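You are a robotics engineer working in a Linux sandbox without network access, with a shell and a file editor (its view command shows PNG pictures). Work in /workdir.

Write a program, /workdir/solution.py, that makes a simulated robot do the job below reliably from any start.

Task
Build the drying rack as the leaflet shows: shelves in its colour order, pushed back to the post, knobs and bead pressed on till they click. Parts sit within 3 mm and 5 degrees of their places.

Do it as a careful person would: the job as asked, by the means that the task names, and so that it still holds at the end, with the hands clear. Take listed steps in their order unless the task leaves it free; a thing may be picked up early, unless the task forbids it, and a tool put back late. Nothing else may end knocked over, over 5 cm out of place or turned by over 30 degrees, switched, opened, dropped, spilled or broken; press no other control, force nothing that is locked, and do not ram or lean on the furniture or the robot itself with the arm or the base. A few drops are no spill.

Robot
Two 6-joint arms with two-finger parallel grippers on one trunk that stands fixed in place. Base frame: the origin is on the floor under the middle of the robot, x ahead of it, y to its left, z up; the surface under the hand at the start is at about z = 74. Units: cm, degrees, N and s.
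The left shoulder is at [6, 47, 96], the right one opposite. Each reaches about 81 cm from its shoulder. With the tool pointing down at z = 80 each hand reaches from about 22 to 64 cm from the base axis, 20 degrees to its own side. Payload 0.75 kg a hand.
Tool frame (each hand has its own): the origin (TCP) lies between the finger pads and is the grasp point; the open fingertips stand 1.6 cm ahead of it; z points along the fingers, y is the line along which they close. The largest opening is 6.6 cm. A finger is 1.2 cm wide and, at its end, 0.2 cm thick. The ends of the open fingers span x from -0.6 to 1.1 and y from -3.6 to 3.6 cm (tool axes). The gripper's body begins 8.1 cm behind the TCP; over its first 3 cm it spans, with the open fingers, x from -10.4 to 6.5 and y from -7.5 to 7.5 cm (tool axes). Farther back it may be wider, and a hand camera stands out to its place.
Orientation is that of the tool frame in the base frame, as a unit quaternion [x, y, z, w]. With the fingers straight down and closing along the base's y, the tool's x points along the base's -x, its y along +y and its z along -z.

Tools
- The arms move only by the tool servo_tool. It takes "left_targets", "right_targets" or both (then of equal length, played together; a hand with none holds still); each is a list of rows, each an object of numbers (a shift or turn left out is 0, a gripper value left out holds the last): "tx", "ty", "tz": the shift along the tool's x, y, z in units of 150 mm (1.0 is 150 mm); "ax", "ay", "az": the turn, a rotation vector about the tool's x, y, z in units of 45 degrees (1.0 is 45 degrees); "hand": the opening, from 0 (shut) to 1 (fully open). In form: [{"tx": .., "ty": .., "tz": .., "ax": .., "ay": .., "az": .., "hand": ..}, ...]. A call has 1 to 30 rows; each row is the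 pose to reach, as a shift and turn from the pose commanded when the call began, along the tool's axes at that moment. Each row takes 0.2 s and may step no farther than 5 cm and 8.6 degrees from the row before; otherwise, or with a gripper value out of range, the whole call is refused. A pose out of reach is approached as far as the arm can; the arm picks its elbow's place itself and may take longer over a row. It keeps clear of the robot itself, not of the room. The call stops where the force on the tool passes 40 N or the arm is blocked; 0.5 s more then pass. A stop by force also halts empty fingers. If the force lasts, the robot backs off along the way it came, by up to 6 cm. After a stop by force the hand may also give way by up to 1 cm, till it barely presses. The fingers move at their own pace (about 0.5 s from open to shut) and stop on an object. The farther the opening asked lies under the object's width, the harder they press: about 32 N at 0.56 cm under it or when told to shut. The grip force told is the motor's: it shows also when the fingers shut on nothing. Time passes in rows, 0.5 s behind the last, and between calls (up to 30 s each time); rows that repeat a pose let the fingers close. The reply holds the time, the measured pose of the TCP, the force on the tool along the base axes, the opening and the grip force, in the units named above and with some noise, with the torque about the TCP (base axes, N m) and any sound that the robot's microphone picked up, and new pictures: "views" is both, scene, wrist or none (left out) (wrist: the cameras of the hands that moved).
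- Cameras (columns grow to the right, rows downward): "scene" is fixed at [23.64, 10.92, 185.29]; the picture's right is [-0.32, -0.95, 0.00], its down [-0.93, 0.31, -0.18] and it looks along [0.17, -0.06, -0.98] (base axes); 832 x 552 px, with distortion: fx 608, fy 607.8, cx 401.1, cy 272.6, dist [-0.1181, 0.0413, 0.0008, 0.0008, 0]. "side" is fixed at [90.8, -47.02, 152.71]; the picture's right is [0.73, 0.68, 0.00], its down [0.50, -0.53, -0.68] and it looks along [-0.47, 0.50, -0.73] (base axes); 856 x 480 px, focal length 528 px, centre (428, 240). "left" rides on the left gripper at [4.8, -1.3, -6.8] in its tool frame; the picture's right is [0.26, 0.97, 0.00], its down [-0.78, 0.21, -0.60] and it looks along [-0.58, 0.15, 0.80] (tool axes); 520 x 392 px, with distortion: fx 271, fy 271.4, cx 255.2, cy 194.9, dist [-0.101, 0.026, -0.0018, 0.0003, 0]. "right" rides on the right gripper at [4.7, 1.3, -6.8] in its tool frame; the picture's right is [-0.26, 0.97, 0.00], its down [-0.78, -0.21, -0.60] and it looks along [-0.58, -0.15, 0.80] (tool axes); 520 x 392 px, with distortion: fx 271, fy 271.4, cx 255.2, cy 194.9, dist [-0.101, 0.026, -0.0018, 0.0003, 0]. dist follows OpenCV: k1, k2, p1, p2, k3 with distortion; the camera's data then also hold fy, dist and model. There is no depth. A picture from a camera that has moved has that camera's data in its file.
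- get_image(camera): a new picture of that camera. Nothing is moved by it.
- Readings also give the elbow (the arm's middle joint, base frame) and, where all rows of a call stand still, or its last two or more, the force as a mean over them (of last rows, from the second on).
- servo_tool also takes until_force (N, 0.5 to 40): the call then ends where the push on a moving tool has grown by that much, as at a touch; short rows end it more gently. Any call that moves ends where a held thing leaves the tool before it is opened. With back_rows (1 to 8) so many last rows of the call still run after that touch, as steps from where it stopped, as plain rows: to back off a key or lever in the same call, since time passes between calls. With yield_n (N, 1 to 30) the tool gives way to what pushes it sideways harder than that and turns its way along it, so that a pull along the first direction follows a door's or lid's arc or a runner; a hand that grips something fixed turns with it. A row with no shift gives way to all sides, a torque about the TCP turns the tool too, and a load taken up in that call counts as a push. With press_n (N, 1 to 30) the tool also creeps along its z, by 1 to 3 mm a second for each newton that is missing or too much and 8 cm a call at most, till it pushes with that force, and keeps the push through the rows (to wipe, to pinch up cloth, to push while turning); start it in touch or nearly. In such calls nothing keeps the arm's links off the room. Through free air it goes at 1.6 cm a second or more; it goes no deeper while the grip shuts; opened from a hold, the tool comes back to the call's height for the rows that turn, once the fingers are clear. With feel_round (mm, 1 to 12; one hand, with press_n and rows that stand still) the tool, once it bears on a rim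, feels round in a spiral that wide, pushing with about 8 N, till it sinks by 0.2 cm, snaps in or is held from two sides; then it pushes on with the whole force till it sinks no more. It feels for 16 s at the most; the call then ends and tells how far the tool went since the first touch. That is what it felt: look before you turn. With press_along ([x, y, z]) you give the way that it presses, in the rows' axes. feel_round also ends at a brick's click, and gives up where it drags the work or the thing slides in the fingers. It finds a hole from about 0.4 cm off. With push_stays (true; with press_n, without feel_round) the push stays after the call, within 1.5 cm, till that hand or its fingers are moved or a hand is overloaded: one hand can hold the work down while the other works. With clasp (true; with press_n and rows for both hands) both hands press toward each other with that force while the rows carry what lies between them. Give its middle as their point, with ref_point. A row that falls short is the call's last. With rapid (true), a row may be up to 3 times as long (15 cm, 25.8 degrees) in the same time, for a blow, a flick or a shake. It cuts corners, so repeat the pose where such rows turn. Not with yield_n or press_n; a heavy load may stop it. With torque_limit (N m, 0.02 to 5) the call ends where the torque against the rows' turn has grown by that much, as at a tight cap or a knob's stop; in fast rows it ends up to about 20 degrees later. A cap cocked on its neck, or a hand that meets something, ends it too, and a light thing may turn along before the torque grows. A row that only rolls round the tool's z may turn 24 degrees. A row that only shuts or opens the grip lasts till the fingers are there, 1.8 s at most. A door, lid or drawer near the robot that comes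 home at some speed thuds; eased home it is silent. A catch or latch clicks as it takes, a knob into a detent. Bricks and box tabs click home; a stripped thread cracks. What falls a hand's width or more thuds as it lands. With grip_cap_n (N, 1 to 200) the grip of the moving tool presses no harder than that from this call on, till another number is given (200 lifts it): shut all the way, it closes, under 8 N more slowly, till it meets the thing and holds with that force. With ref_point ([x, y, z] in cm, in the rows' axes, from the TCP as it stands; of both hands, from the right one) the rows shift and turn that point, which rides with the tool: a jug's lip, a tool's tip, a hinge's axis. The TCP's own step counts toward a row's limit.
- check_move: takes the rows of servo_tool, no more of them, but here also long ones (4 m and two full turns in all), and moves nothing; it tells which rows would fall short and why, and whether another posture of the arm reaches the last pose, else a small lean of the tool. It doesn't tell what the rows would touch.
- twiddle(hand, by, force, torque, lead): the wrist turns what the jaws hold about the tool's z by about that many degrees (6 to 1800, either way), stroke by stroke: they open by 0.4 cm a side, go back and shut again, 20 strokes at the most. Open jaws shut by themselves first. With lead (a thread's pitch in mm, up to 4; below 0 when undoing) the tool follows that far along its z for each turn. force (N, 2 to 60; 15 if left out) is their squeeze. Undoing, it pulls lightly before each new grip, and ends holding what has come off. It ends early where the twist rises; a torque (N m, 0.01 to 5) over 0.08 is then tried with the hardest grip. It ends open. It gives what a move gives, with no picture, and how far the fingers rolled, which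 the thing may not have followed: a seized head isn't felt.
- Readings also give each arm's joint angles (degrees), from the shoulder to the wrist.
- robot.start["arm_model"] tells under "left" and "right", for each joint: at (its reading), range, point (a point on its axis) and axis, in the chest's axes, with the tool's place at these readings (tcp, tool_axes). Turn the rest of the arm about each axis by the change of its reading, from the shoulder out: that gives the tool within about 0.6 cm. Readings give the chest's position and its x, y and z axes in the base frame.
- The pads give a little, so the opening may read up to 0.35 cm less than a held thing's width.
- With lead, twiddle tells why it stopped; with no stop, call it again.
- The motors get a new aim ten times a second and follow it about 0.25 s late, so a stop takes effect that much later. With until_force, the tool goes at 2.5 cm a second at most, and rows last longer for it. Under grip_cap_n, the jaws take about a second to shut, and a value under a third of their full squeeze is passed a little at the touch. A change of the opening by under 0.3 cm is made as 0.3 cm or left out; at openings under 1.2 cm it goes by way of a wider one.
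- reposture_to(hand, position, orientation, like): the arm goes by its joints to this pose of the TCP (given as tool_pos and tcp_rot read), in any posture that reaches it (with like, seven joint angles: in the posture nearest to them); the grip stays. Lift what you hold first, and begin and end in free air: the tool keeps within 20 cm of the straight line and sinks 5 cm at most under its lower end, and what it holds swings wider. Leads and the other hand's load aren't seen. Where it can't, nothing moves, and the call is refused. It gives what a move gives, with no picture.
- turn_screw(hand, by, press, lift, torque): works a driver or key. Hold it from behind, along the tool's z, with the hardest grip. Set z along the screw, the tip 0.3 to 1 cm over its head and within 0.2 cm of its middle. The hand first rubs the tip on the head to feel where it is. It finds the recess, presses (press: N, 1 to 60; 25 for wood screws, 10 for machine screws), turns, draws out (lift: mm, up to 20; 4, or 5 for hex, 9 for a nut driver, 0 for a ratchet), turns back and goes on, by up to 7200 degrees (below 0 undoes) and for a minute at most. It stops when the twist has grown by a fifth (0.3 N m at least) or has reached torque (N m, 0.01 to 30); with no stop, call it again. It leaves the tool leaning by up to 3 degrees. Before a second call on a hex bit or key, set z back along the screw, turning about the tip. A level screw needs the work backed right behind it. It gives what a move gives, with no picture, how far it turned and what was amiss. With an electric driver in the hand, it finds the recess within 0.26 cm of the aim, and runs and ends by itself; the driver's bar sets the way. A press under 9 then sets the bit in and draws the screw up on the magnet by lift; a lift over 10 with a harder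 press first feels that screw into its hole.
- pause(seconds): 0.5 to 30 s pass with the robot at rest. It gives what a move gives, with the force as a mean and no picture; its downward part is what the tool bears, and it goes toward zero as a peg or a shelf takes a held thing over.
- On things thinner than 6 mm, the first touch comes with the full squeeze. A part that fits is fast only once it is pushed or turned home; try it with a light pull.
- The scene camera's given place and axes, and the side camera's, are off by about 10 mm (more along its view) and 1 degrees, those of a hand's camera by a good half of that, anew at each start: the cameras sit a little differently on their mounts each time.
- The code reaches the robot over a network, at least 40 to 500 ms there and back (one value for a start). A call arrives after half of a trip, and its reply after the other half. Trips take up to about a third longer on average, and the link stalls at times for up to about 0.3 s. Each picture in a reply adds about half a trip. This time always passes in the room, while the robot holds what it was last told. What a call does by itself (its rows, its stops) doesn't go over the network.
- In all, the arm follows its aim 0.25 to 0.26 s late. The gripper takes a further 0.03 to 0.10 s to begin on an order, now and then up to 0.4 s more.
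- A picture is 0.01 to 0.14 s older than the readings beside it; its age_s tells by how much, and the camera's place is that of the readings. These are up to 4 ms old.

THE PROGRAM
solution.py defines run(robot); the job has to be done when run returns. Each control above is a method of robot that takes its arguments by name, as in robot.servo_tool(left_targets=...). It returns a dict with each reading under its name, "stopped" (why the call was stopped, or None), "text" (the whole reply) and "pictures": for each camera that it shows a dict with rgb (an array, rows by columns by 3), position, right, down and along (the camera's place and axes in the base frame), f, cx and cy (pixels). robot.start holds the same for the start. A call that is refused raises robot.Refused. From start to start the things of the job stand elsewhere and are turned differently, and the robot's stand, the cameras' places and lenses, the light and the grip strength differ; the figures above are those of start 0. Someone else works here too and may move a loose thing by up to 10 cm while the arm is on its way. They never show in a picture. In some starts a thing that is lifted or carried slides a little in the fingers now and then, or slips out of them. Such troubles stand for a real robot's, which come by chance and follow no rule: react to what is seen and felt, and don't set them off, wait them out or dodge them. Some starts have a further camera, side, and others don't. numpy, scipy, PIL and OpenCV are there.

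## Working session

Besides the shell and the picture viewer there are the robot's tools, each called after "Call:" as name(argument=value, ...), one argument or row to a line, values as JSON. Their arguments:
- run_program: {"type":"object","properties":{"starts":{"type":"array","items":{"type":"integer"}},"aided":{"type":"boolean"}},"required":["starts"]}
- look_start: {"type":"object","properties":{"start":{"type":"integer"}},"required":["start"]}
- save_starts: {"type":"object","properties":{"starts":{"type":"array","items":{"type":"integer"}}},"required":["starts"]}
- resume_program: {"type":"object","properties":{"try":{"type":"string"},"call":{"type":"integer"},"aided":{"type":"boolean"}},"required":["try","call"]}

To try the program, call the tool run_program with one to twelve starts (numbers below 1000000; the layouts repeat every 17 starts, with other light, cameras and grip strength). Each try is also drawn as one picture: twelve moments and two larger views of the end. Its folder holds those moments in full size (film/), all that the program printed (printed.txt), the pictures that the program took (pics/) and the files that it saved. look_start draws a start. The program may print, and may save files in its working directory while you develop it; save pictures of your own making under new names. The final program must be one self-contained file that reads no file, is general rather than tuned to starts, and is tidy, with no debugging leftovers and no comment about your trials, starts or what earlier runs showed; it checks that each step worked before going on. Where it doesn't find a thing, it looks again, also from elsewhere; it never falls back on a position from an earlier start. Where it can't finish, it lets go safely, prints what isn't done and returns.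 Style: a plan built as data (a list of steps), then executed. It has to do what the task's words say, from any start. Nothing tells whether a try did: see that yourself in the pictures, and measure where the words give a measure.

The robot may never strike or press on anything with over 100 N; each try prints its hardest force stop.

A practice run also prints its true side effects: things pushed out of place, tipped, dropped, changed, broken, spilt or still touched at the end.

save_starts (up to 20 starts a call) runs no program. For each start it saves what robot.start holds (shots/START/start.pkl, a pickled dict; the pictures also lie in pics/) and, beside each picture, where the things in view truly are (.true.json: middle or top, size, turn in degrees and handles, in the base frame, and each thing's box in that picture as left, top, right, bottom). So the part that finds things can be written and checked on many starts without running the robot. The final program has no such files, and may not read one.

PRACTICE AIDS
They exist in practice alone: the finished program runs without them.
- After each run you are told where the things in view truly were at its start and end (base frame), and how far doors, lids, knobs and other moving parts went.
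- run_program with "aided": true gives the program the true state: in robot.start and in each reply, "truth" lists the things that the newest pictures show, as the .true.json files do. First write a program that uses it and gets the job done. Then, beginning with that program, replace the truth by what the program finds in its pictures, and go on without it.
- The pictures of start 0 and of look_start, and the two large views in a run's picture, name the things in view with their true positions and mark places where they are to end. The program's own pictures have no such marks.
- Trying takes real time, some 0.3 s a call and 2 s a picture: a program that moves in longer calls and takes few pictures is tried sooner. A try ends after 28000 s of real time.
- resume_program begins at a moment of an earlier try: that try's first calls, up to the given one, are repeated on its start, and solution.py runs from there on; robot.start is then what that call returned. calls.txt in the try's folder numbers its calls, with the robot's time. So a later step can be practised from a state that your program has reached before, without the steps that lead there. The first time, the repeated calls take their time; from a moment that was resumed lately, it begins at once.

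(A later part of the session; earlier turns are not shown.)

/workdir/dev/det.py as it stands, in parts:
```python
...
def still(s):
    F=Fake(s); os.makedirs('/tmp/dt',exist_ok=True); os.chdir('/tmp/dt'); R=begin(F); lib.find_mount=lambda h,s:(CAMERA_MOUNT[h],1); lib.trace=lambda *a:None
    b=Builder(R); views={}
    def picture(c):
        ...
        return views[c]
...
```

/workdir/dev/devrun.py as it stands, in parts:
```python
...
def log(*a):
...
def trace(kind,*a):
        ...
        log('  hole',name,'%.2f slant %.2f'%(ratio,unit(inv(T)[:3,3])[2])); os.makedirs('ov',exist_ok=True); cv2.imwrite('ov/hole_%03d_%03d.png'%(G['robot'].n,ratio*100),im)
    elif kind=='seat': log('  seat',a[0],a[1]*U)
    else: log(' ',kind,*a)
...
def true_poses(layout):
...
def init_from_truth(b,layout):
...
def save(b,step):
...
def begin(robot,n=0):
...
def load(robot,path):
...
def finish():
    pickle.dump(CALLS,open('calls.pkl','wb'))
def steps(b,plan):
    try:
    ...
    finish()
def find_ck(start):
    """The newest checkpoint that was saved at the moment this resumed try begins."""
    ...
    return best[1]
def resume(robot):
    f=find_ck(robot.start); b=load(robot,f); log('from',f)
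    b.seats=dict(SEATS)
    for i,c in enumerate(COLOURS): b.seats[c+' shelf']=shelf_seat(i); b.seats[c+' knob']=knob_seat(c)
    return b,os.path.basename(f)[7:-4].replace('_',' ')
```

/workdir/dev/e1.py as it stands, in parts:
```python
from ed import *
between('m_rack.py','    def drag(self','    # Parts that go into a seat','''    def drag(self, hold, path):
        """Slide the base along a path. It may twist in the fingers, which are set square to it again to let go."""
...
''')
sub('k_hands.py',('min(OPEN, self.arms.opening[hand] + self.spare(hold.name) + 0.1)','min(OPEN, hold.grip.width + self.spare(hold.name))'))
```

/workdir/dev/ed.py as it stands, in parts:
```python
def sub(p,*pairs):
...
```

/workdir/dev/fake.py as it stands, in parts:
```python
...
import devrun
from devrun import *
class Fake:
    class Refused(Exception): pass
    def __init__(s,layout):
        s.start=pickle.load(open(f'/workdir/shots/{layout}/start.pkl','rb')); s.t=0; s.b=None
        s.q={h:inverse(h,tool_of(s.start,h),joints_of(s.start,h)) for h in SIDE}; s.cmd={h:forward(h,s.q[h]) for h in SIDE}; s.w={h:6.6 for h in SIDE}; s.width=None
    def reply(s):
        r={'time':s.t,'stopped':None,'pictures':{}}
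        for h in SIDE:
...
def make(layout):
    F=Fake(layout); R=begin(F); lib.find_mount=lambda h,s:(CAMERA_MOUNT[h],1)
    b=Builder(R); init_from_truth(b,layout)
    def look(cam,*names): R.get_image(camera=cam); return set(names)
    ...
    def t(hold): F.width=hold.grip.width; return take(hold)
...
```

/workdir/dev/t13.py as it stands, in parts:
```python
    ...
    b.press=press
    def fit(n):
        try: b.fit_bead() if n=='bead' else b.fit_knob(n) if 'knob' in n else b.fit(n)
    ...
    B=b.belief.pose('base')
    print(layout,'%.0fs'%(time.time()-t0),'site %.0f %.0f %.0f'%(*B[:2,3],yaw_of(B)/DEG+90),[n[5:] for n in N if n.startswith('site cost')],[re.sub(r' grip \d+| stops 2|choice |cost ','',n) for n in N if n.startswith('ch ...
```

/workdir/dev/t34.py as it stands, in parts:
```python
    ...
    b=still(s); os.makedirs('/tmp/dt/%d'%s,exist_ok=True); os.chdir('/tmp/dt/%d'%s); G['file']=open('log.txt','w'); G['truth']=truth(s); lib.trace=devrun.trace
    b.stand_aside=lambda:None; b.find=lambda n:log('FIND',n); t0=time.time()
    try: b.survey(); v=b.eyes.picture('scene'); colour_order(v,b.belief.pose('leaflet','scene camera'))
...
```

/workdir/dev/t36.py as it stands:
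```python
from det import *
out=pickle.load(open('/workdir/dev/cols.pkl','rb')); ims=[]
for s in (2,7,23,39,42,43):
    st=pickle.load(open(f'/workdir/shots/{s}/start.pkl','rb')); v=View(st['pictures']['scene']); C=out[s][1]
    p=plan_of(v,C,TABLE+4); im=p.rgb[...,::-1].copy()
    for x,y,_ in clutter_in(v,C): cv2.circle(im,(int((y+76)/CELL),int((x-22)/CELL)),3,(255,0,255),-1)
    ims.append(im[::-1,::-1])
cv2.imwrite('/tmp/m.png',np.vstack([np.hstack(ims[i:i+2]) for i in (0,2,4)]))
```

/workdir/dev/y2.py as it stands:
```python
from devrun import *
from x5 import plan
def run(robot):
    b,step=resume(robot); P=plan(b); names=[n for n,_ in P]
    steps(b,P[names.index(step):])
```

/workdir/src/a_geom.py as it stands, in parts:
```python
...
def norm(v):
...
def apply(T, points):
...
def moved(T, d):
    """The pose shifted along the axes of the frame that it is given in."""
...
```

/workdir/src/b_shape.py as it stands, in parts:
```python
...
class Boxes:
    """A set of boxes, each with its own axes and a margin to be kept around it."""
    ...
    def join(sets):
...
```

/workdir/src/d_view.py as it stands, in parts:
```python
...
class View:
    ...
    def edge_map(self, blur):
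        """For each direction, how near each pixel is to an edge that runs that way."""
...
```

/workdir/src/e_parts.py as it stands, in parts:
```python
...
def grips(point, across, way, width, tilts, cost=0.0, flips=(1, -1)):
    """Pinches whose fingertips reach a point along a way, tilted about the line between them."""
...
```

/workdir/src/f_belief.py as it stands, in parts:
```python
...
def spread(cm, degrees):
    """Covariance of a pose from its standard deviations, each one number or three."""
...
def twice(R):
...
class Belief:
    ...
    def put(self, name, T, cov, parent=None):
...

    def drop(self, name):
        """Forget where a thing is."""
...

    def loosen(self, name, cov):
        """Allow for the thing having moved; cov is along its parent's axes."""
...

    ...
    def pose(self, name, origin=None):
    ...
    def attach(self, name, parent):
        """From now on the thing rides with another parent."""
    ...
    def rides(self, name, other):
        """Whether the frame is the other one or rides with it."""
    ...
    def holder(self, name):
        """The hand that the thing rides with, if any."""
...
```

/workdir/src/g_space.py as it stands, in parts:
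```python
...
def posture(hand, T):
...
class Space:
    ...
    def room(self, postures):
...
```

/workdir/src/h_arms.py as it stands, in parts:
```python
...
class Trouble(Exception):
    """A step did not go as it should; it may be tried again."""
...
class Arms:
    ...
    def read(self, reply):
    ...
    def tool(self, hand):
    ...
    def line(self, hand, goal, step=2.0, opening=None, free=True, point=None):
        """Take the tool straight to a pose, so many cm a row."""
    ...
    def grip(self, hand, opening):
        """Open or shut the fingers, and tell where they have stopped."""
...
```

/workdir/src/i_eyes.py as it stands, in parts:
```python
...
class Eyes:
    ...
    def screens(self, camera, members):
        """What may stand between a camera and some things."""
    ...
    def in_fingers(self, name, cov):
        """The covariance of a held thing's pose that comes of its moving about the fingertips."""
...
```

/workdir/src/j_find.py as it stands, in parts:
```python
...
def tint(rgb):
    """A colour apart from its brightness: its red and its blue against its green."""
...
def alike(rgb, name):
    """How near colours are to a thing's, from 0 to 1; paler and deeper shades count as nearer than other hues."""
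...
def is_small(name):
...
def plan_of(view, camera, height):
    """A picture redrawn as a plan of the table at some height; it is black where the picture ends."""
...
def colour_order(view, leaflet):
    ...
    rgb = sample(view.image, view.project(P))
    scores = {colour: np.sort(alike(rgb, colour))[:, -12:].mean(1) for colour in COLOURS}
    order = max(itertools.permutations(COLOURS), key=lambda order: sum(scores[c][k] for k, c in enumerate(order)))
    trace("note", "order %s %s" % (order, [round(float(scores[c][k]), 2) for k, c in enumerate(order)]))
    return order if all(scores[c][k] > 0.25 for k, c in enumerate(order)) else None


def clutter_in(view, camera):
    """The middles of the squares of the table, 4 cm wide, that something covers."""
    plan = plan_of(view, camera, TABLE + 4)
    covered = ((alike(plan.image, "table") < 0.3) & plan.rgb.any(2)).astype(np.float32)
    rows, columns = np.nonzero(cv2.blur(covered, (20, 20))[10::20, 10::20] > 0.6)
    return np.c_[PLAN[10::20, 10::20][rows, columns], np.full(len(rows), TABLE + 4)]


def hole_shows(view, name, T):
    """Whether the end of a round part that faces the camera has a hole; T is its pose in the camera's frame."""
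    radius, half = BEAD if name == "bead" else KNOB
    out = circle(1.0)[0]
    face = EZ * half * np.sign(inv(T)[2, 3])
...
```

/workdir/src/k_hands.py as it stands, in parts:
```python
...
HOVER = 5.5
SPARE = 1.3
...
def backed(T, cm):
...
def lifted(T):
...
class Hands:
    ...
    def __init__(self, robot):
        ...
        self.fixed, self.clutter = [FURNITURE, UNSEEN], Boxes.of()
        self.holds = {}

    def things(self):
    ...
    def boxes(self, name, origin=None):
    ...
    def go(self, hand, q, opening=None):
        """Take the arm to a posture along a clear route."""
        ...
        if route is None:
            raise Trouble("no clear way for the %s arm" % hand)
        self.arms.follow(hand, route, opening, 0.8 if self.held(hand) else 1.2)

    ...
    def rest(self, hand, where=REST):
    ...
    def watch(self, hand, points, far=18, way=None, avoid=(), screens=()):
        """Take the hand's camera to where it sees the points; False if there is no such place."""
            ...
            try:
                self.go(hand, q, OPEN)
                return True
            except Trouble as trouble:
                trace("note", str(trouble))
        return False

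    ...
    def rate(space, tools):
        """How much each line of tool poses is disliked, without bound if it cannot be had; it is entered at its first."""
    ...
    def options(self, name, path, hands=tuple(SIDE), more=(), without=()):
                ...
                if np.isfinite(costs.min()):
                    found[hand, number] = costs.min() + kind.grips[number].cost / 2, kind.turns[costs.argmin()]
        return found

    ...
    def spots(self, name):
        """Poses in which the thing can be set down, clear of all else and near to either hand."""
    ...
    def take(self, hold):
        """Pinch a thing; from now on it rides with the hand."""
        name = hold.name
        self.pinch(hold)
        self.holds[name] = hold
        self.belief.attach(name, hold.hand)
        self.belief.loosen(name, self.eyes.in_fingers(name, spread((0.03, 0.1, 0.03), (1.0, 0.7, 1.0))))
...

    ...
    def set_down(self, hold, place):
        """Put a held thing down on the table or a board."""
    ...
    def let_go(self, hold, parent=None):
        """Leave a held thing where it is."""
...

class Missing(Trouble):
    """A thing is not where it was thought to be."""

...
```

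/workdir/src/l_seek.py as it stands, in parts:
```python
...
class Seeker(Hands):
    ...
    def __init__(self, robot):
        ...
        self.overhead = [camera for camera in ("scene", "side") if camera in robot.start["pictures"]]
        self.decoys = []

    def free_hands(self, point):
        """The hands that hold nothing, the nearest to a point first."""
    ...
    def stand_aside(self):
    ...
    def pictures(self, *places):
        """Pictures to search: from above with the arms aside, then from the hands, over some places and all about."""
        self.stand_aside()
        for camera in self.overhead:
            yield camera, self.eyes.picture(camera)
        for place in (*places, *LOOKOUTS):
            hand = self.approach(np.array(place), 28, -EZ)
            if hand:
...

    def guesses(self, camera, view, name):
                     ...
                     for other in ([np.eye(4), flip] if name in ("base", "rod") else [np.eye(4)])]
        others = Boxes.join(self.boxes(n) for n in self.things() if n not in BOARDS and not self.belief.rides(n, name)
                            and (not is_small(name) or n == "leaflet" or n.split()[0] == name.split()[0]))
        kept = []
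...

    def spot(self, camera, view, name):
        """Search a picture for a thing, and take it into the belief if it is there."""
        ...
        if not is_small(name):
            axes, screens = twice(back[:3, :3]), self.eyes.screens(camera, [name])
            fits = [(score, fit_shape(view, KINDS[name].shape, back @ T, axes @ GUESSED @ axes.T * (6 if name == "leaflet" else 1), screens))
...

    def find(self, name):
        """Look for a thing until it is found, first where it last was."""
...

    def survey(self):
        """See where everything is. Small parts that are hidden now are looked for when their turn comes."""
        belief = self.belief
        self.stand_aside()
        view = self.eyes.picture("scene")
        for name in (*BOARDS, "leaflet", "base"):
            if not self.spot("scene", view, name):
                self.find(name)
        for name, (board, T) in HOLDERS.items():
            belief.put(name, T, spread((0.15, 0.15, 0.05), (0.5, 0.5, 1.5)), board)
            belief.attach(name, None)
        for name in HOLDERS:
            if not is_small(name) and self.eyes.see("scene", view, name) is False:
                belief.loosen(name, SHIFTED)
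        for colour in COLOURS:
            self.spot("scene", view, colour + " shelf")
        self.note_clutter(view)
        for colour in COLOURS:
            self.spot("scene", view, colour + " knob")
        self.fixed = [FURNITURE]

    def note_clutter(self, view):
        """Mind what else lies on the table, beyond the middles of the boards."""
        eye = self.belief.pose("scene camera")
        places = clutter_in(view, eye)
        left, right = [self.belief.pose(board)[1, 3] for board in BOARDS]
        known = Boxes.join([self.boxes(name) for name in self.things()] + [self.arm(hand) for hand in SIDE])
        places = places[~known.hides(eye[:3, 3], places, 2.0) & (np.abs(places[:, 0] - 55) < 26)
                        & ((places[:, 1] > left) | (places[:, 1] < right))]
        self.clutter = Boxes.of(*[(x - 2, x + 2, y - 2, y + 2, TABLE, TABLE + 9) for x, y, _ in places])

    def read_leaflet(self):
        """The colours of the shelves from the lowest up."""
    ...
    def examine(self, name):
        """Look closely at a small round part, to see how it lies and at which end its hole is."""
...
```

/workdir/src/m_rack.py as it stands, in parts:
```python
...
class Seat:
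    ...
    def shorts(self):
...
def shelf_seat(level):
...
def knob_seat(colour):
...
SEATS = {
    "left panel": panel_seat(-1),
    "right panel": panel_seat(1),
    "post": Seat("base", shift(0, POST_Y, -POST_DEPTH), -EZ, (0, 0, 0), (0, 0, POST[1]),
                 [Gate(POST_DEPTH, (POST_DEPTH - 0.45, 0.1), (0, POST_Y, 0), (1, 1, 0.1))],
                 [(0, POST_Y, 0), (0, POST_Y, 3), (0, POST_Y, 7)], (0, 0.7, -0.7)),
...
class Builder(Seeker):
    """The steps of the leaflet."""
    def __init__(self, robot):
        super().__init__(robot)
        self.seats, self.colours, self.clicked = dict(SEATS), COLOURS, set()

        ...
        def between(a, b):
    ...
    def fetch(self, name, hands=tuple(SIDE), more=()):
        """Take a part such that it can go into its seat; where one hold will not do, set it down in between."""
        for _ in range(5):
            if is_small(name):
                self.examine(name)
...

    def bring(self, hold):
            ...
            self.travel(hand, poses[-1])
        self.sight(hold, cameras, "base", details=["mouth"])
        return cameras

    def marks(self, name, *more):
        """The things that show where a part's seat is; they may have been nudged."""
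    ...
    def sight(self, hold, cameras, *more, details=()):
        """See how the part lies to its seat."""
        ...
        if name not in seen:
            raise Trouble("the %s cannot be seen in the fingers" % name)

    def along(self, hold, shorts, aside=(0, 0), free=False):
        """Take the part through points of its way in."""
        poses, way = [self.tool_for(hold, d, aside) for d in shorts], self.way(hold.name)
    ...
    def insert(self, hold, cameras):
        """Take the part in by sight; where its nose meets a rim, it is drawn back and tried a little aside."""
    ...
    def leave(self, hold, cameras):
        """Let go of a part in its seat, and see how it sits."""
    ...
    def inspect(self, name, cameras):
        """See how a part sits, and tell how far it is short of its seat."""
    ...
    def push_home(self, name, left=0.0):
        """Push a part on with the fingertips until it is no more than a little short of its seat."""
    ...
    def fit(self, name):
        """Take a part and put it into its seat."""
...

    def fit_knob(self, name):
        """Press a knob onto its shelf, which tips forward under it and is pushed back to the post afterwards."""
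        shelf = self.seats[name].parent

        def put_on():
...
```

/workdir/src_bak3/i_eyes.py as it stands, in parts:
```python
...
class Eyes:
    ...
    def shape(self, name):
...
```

View /tmp/m.png

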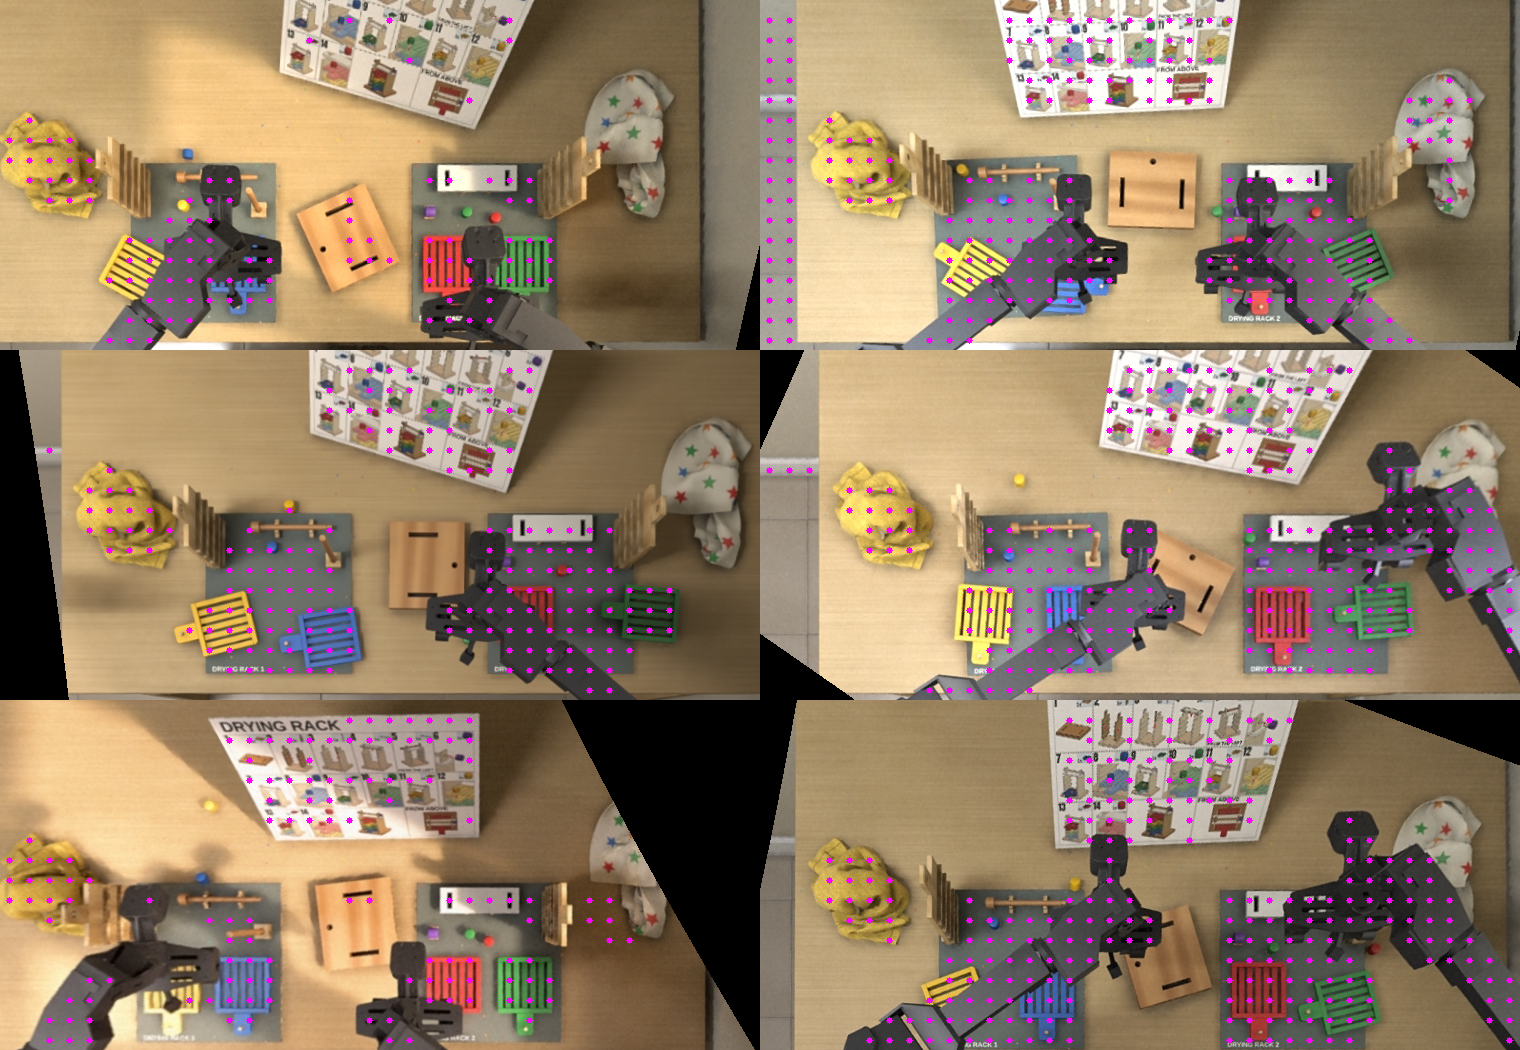

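```bash
cd /workdir/dev && python - <<'E'
from ed import *
between('j_find.py','    scores = {colour: np.sort','def hole_shows','''    scores = {colour: np.sort(alike(rgb, colour))[:, -12:].mean(1) for colour in COLOURS}
    ranked = sorted((sum(scores[c][k] for k, c in enumerate(order)), order) for order in itertools.permutations(COLOURS))
    trace("note", "order %s %.2f" % (ranked[-1][1], ranked[-1][0] - ranked[-2][0]))
    return ranked[-1][1] if ranked[-1][0] > ranked[-2][0] + 0.3 else None


def clutter_in(view, camera):
    """The middles of the squares of the table, 4 cm wide, that something with a colour and a pattern of its own covers."""
    plan = plan_of(view, camera, TABLE + 4)
    seen, tints = plan.rgb.any(2), tint(plan.image)
    bare = np.median(tints[seen & (alike(plan.image, "table") > 0.3)], axis=0)
    other = cv2.blur(((np.linalg.norm(tints - bare, axis=2) > 0.11) & seen).astype(np.float32), (20, 20))
    pattern = cv2.blur(plan.edge_map(1).max(0), (30, 30))
    rows, columns = np.nonzero(((other > 0.5) & (pattern > 0.2))[10::20, 10::20])
    return np.c_[PLAN[10::20, 10::20][rows, columns], np.full(len(rows), TABLE + 4)]


''')
between('l_seek.py','    def survey(self','    def note_clutter','''    def survey(self):
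        """See where everything is. Knobs that are hidden now are looked for when their turn comes."""
        belief = self.belief
        self.stand_aside()
        view = self.eyes.picture("scene")
        hidden = [name for name in (*BOARDS, "leaflet", "base", *[colour + " shelf" for colour in COLOURS])
                  if not self.spot("scene", view, name)]
        for name in hidden:
            self.find(name)
        for name, (board, T) in HOLDERS.items():
            belief.put(name, T, spread((0.15, 0.15, 0.05), (0.5, 0.5, 1.5)), board)
            belief.attach(name, None)
        for name in HOLDERS:
            if not is_small(name) and self.eyes.see("scene", view, name) is False:
                belief.loosen(name, SHIFTED)
        self.note_clutter(view)
        for colour in COLOURS:
            self.spot("scene", view, colour + " knob")
        self.fixed = [FURNITURE]
        for hand in SIDE:
            if self.watch(hand, apply(belief.pose("base"), KINDS["base"].shape.corners[::3]), 26):
                self.eyes.look(hand, "base", hand + " board")
            self.rest(hand)

    def review(self):
        """The loose things that a picture from above shows to be gone from their places."""
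        self.stand_aside()
        view = self.eyes.picture("scene")
        return [name for name in self.things() if self.belief.parent[name] is None and name != "leaflet"
                and not is_small(name) and "panel" not in name and self.eyes.see("scene", view, name) is False]

''')
sub('l_seek.py',('''        others = Boxes.join(self.boxes(n)''','''            if name in HOLDERS:
                found.append((0.4, moved(self.belief.pose(HOLDERS[name][0]) @ HOLDERS[name][1], -EZ * (TABLE + BOARD))))
        others = Boxes.join(self.boxes(n)'''),
('''        self.stand_aside()
        self.belief.drop(name)
        if not any(self.spot(camera, view, name) for camera, view in self.pictures(*last)):
            raise Trouble("the %s cannot be found" % name)
''','''        for camera, view in self.pictures(*last):
            if self.spot(camera, view, name):
                return
        raise Trouble("the %s cannot be found" % name)
'''),("if n not in BOARDS and not self.belief.rides(n, name)\n","if n not in BOARDS and not self.belief.rides(n, name)\n"),
('screens = twice(back[:3, :3]), self.eyes.screens(camera, [name])','screens = twice(back[:3, :3]), self.eyes.screens(camera, [name, *["base"] * (name in BOARDS)])'.replace(', *["base"] * (name in BOARDS)','')))
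between('f_belief.py','    def drop(self','    def loosen(self','')
sub('k_hands.py',("        self.holds = {}\n","        self.holds, self.failed = {}, []\n"),
("found[hand, number] = costs.min() + kind.grips[number].cost / 2, kind.turns[costs.argmin()]","""grip = kind.grips[number]
                    shun = sum(1.0 + 1.5 * (hold.grip is grip) for hold in self.failed if (hold.name, hold.hand) == (name, hand))
                    found[hand, number] = costs.min() + grip.cost / 2 + shun / 2, kind.turns[costs.argmin()]"""),
('''        """Pinch a thing; from now on it rides with the hand."""
        name = hold.name
''','''        """Pinch a thing; from now on it rides with the hand."""
        name, self.latest = hold.name, hold
'''),("self.holds, self.failed = {}, []","self.holds, self.latest, self.failed = {}, None, []"),
("""                self.go(hand, q, OPEN)
                return True
            except Trouble as trouble:
                trace("note", str(trouble))
""","""                self.go(hand, q, OPEN)
                return True
            except NoWay:
                continue
"""),('''            raise Trouble("no clear way for the %s arm" % hand)''','''            raise NoWay("no clear way for the %s arm" % hand)'''),
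('''class Missing(Trouble):''','''class NoWay(Trouble):
    """An arm cannot get to where it is wanted."""


class Missing(Trouble):'''))
sub('m_rack.py',("""        for _ in range(5):
            if is_small(name):""","""        if name not in self.belief.local:
            self.find(name)
        for _ in range(6):
            if is_small(name):"""),
("""        self.sight(hold, cameras, "base", details=["mouth"])
""","""        self.engaged = hold
        self.sight(hold, cameras, "base", details=["mouth"])
"""),("""            raise Trouble("the %s cannot be seen in the fingers" % name)
""","""            raise Trouble("the %s cannot be seen in the fingers" % name)
        if "base" in more and not seen & set(marks):
            raise Missing("base")
"""),("""        name = hold.name
        self.let_go(hold, self.seats[name].parent)
        self.belief.local[name] = self.belief.local[name] @ inv(hold.put)
""","""        name, self.engaged = hold.name, None
        self.belief.local[name] = self.belief.local[name] @ inv(hold.put)
        self.let_go(hold, self.seats[name].parent)
"""),("self.seats, self.colours, self.clicked = dict(SEATS), COLOURS, set()","""self.seats, self.colours, self.clicked, self.engaged = dict(SEATS), (), set(), None

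    def take_order(self):
        \"\"\"Give each shelf the seat that the leaflet shows it in.\"\"\"
        self.colours = self.read_leaflet()
        for level, colour in enumerate(self.colours):
            self.seats[colour + " shelf"], self.seats[colour + " knob"] = shelf_seat(level), knob_seat(colour)"""),
('''    def fit_knob(self, name):
        """Press a knob onto its shelf, which tips forward under it and is pushed back to the post afterwards."""
        shelf = self.seats[name].parent
''','''    def fit_shelf(self, level):
        self.fit(self.colours[level] + " shelf")

    def fit_knob(self, level):
        """Press a knob onto its shelf, which tips forward under it and is pushed back to the post afterwards."""
        name, shelf = self.colours[level] + " knob", self.colours[level] + " shelf"
'''))
s=open('/workdir/src/m_rack.py').read()+'''
    # The finished rack

    def check(self):
        """Look the rack over, and push home what has shifted."""
        sliding = ["rod"] + [colour + " shelf" for colour in self.colours]
        base, cameras = self.belief.pose("base"), []
        for hand, side in SIDE.items():
            sights = [(-side * x, y, z) for x, y, z in ((1.7, -11, 2), (1.7, -11, 12), (7.5, -1, 18), (5, -6, 6))]
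            if self.watch(hand, apply(base, sights), 22, base[:3, :3] @ (side, 0.7, -0.5)):
                self.eyes.look(hand, *self.marks("rod", "base"))
                cameras.append(hand)
        if not cameras:
            raise Trouble("no camera can see the rack")
        for name in sliding:
            self.inspect(name, cameras)
        for name in sliding:
            self.push_home(name, 0.1 * (name == "rod"))
'''
open('/workdir/src/m_rack.py','w').write(s)
open('/workdir/src/n_job.py','w').write('''# ------------------------------------------------------------------- the job

ATTEMPTS = 8


class Worker(Builder):
    """Carries out steps, and after a trouble gets to where the step can be tried again."""

    def perform(self, step):
        """Try a step until it is done; the last trouble is returned if it cannot be."""
        trouble, self.latest = None, None
        for attempt in range(ATTEMPTS):
            try:
                if trouble:
                    self.recover(trouble, attempt)
                step.action(self, *step.arguments)
                return None
            except Trouble as new:
                trouble = new
                print("%s: %s" % (step.text, trouble))
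                trace("trouble", trouble)
        return trouble

    def recover(self, trouble, attempt):
        """Free the hands, and find again what has fallen or been moved. Every other time, start with a new hold."""
        if isinstance(trouble, Missing):
            self.lost.add(trouble.name)
            self.decoys.append((trouble.name, self.belief.pose(trouble.name)[:3, 3]))
        elif self.latest and attempt > 1:
            self.failed.append(self.latest)
        if attempt > 2:
            self.clutter = Boxes.of()
        for hand in self.free_hands(np.zeros(3)):
            self.retreat(hand)
        for hold in list(self.holds.values()):
            self.rescue(hold, attempt % 2 == 0)
        if self.lost:
            self.lost.update(self.review())
        for name in sorted(self.lost, key=lambda name: (name not in BOARDS, name != "base")):
            self.find(name)
            self.lost.remove(name)

    def retreat(self, hand):
        """Draw an empty hand back from whatever it is close to."""
        if self.space(hand, self.arms.opening[hand]).room([self.arms.posture(hand)])[0] < 1.0:
            self.arms.grip(hand, self.arms.opening[hand] + 0.6)
            self.arms.line(hand, backed(self.arms.tool(hand), HOVER * 0.75), 1.0, free=False)
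        self.arms.grip(hand, OPEN)

    def rescue(self, hold, put_down):
        """See what has become of a held thing, draw it out of its seat, and put it down if that is wanted."""
        name, hand, belief = hold.name, hold.hand, self.belief
        gone = self.arms.grip(hand, 0) < min(0.5, hold.grip.width - 0.4)
        if self.engaged and gone and self.short(hold) < self.seats[name].gates[0].short - 0.4:
            self.leave(hold, [hand])
            if self.eyes.look(hand, name):
                return
            belief.attach(name, None)
        elif gone or name == "base":
            self.let_go(hold)
        if name not in self.holds:
            self.engaged = None
            self.arms.grip(hand, OPEN)
            self.lost.add(name)
            return
        if self.engaged:
            self.along(hold, np.linspace(self.short(hold), self.seats[name].shorts()[-1], 14)[1:])
            self.engaged = None
        belief.loosen(name, self.eyes.in_fingers(name, SLIPPED * 2))
        if not self.eyes.look(hand, name) or put_down:
            self.put_aside(hold)

    def put_aside(self, hold):
        """Put a held thing down where there is room for it, or back into its holder."""
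        name = hold.name
        places = self.spots(name)
        if name in HOLDERS:
            places.insert(0, self.belief.pose(HOLDERS[name][0]) @ HOLDERS[name][1])
        space = self.space(hold.hand, hold.grip.width + SPARE, alone=True)
        for place in places:
            turns = np.array(KINDS[name].turns)
            costs = self.rate(space, np.array(lifted(place)) @ (turns @ inv(self.belief.local[name]))[:, None])
            if np.isfinite(costs.min()):
                hold.put = turns[costs.argmin()]
                return self.set_down(hold, place)
        return None

    def give_up(self):
        """Let go safely, and take the hands away."""
        for action in [lambda hold=hold: self.rescue(hold, True) for hold in self.holds.values()] + [
                lambda hand=hand: self.retreat(hand) for hand in SIDE] + [self.stand_aside]:
            try:
                action()
            except Trouble as trouble:
                print("while letting go: %s" % trouble)


@dataclass
class Step:
    text: str
    action: object
    arguments: tuple = ()


PLAN = [
    Step("look over the table", Worker.survey),
    Step("read the leaflet", Worker.take_order),
    Step("set the base straight", Worker.square_base),
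    *[Step("fit the " + name, Worker.fit, (name,)) for name in ("left panel", "right panel", "post", "yoke", "rod")],
    Step("press the bead on", Worker.fit_bead),
    *[step for level in range(len(RAILS)) for step in (Step("slide shelf %d in" % (level + 1), Worker.fit_shelf, (level,)),
                                                       Step("press knob %d on" % (level + 1), Worker.fit_knob, (level,)))],
    Step("check the rack", Worker.check),
    Step("take the hands away", Worker.stand_aside),
]


def run(robot):
    worker = Worker(robot)
    for number, step in enumerate(PLAN):
        if worker.perform(step):
            worker.give_up()
            print("Not done: " + "; ".join(left.text for left in PLAN[number:]))
            return
    print("The rack is built.")
''')
sub('l_seek.py',("        self.decoys = []\n","        self.decoys, self.lost = [], set()\n"))
s=open('/workdir/src/j_find.py').read().replace('PLAN','SQUARES'); open('/workdir/src/j_find.py','w').write(s)
s=open('devrun.py').read()
s=s[:s.index('def steps(')]+'''SHORT={'look over the table':'survey','read the leaflet':'leaflet','set the base straight':'base','press the bead on':'bead','check the rack':'check','take the hands away':'end'}
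for i,c in enumerate(COLOURS): SHORT['slide shelf %d in'%(i+1)]=c+' shelf'; SHORT['press knob %d on'%(i+1)]=c+' knob'
def short(step): return SHORT.get(step.text,step.text.replace('fit the ',''))
def steps(b,plan):
    try:
        for step in plan:
            save(b,short(step)); log('STEP',short(step))
            if b.perform(step): log('GIVE UP'); b.give_up(); print('failed',step.text); break
    except Exception as e:
        log(traceback.format_exc()); print('crashed',step.text,repr(e))
    finish()
'''+s[s.index('def find_ck('):s.index('def resume(')]+'''def resume(robot):
    f=find_ck(robot.start); b=load(robot,f); log('from',f); b.__class__=Worker
    for k,v in dict(lost=set(),failed=[],engaged=None,latest=None).items(): b.__dict__.setdefault(k,v)
    b.seats=dict(SEATS)
    for i,c in enumerate(COLOURS): b.seats[c+' shelf']=shelf_seat(i); b.seats[c+' knob']=knob_seat(c)
    return b,os.path.basename(f)[7:-4].replace('_',' ')
def guess_layout(start):
    p=np.array(start['pictures']['scene']['position'])
    for f in glob.glob('/workdir/shots/*/start.pkl'):
        if norm(np.array(pickle.load(open(f,'rb'))['pictures']['scene']['position'])-p)<0.05: return int(f.split('/')[-2])%17
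'''
s=s.replace("    elif kind=='seat':","    elif kind=='trouble': log('TROUBLE',a[0])\n    elif kind=='seat':")
open('devrun.py','w').write(s)
open('x5.py','w').write('''from devrun import *
def run(robot):
    R=begin(robot); steps(Worker(R),PLAN)
''')
open('y2.py','w').write('''from devrun import *
def run(robot):
    b,step=resume(robot); steps(b,PLAN[[short(s) for s in PLAN].index(step):])
''')
open('x13.py','w').write('''from devrun import *
def look(b,n):
    if n not in b.belief.local: b.find(n)
    b.examine(n); T=b.belief.pose(n); t=G['truth'].get(n,T); log('RESULT',n,'err',T[:3,3]-t[:3,3],'axis',T[:3,2],'true',t[:3,2])
def run(robot):
    G['truth']=true_poses(guess_layout(robot.start)); R=begin(robot)
    steps(Worker(R),PLAN[:2]+[Step(n,look,(n,)) for n in ['bead']+[c+' knob' for c in COLOURS]])
''')
s=open('fake.py').read().replace("b=Builder(R); init_from_truth(b,layout)","b=Worker(R); init_from_truth(b,layout); b.fixed=[FURNITURE]; b.examine=lambda n:None; b.read_leaflet=lambda:COLOURS; b.take_order()")
open('fake.py','w').write(s)
s=open('det.py').read().replace("b=Builder(R)","b=Worker(R)"); open('det.py','w').write(s)
s=open('t13.py').read()
s=s[:s.index("    def fit(n):")]+"    steps(b,PLAN[2:]); L=open('log.txt').read().split('\\n')\n"+s[s.index("    N=[l["):].replace("[n for n in N if 'no clear' in n or 'FAIL' in n][:2]","[l[12:] for l in L if 'TROUBLE' in l or 'Error' in l][:2]")
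open('t13.py','w').write(s)
s=open('t34.py').read().replace("b.stand_aside=lambda:None;","b.stand_aside=lambda:None; b.watch=b.rest=lambda *a:False;"); open('t34.py','w').write(s)
E
sed -i 's/(y+76)\/CELL/(y+76)\/CELL/' t36.py; python t36.py; python t13.py 10; python -c "
import cv2; cv2.imwrite('/tmp/m.png',cv2.resize(cv2.imread('/tmp/m.png'),None,fx=0.6,fy=0.6,interpolation=cv2.INTER_AREA))"
```

```text
10 55s site 45 -2 8 ['cost 11.6'] ['post left 3.4', 'green shelf right 0.1 stops 3', 'green knob right 1.5 stops 5', 'green knob left 3.7 stops 4', 'green knob left 1.2 stops 3', 'green knob left 3.6'] [] []
```

View /tmp/m.png

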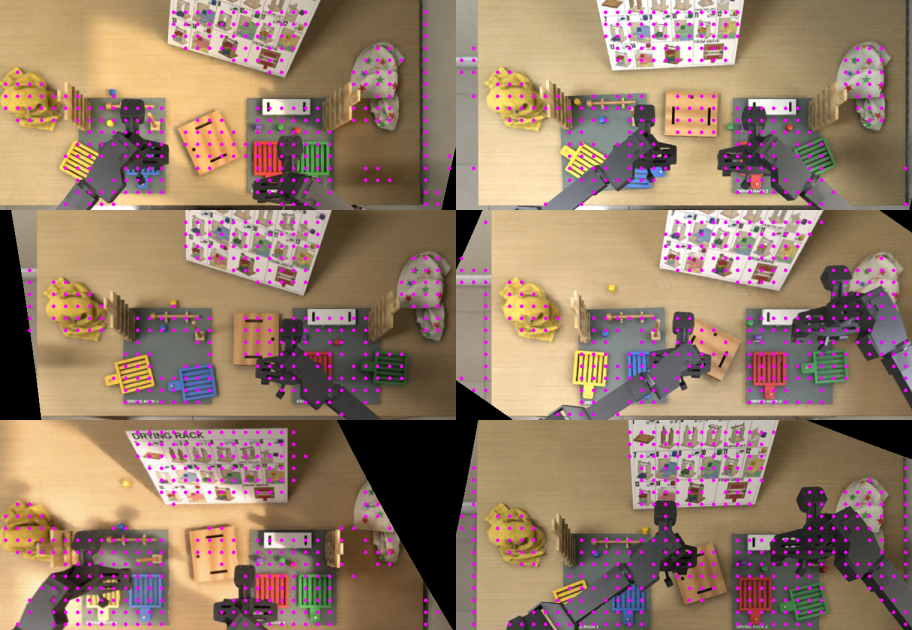

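```bash
cd /workdir && ls && wc -l src/*.py && cat solution.py && ls dev && cat dev/x13.py dev/x5.py dev/y2.py
```

```text
dev
pics
runs
shots
solution.py
src
src_bak1
src_bak2
src_bak3
src_bak4
start0
v
     9 src/_head.py
   180 src/a_geom.py
   212 src/b_shape.py
    57 src/c_hand.py
   241 src/d_view.py
   173 src/e_parts.py
   155 src/f_belief.py
   123 src/g_space.py
   211 src/h_arms.py
   113 src/i_eyes.py
   139 src/j_find.py
   363 src/k_hands.py
   194 src/l_seek.py
   543 src/m_rack.py
   125 src/n_job.py
  2838 total
import sys; sys.path.insert(0,'/workdir/dev')
from x12 import run
__pycache__
_b.py
armerr.pkl
ba.pkl
ba.py
ba2.py
ba3.pkl
ba3.py
cad.py
cams.pkl
cols.pkl
det.py
devrun.py
e.py
e1.py
ed.py
fake.py
fing.pkl
fing.py
fk.sh
leads.py
lg.sh
lib.py
mont.py
s1.py
s2.py
s3.py
summ.py
t1.py
t10.py
t11.py
t12.py
t13.py
t13b.py
t14.py
t15.py
t16.py
t17.py
t18.py
t19.py
t2.py
t20.py
t21.py
t22.py
t23.py
t24.py
t25.py
t26.py
t27.py
t28.py
t3.py
t30.py
t31.py
t32.py
t33.py
t34.py
t35.py
t36.py
t4.py
t5.py
t6.py
t7.py
t8.py
t9.py
u1.py
u2.py
u3.py
x10.py
x11.py
x12.py
x13.py
x2.py
x3.py
x4.py
x5.py
x6.py
x7.py
x8.py
x9.py
xbot.py
y1.py
y2.py
from devrun import *
def look(b,n):
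    if n not in b.belief.local: b.find(n)
    b.examine(n); T=b.belief.pose(n); t=G['truth'].get(n,T); log('RESULT',n,'err',T[:3,3]-t[:3,3],'axis',T[:3,2],'true',t[:3,2])
def run(robot):
    G['truth']=true_poses(guess_layout(robot.start)); R=begin(robot)
    steps(Worker(R),PLAN[:2]+[Step(n,look,(n,)) for n in ['bead']+[c+' knob' for c in COLOURS]])
from devrun import *
def run(robot):
    R=begin(robot); steps(Worker(R),PLAN)
from devrun import *
def run(robot):
    b,step=resume(robot); steps(b,PLAN[[short(s) for s in PLAN].index(step):])
```

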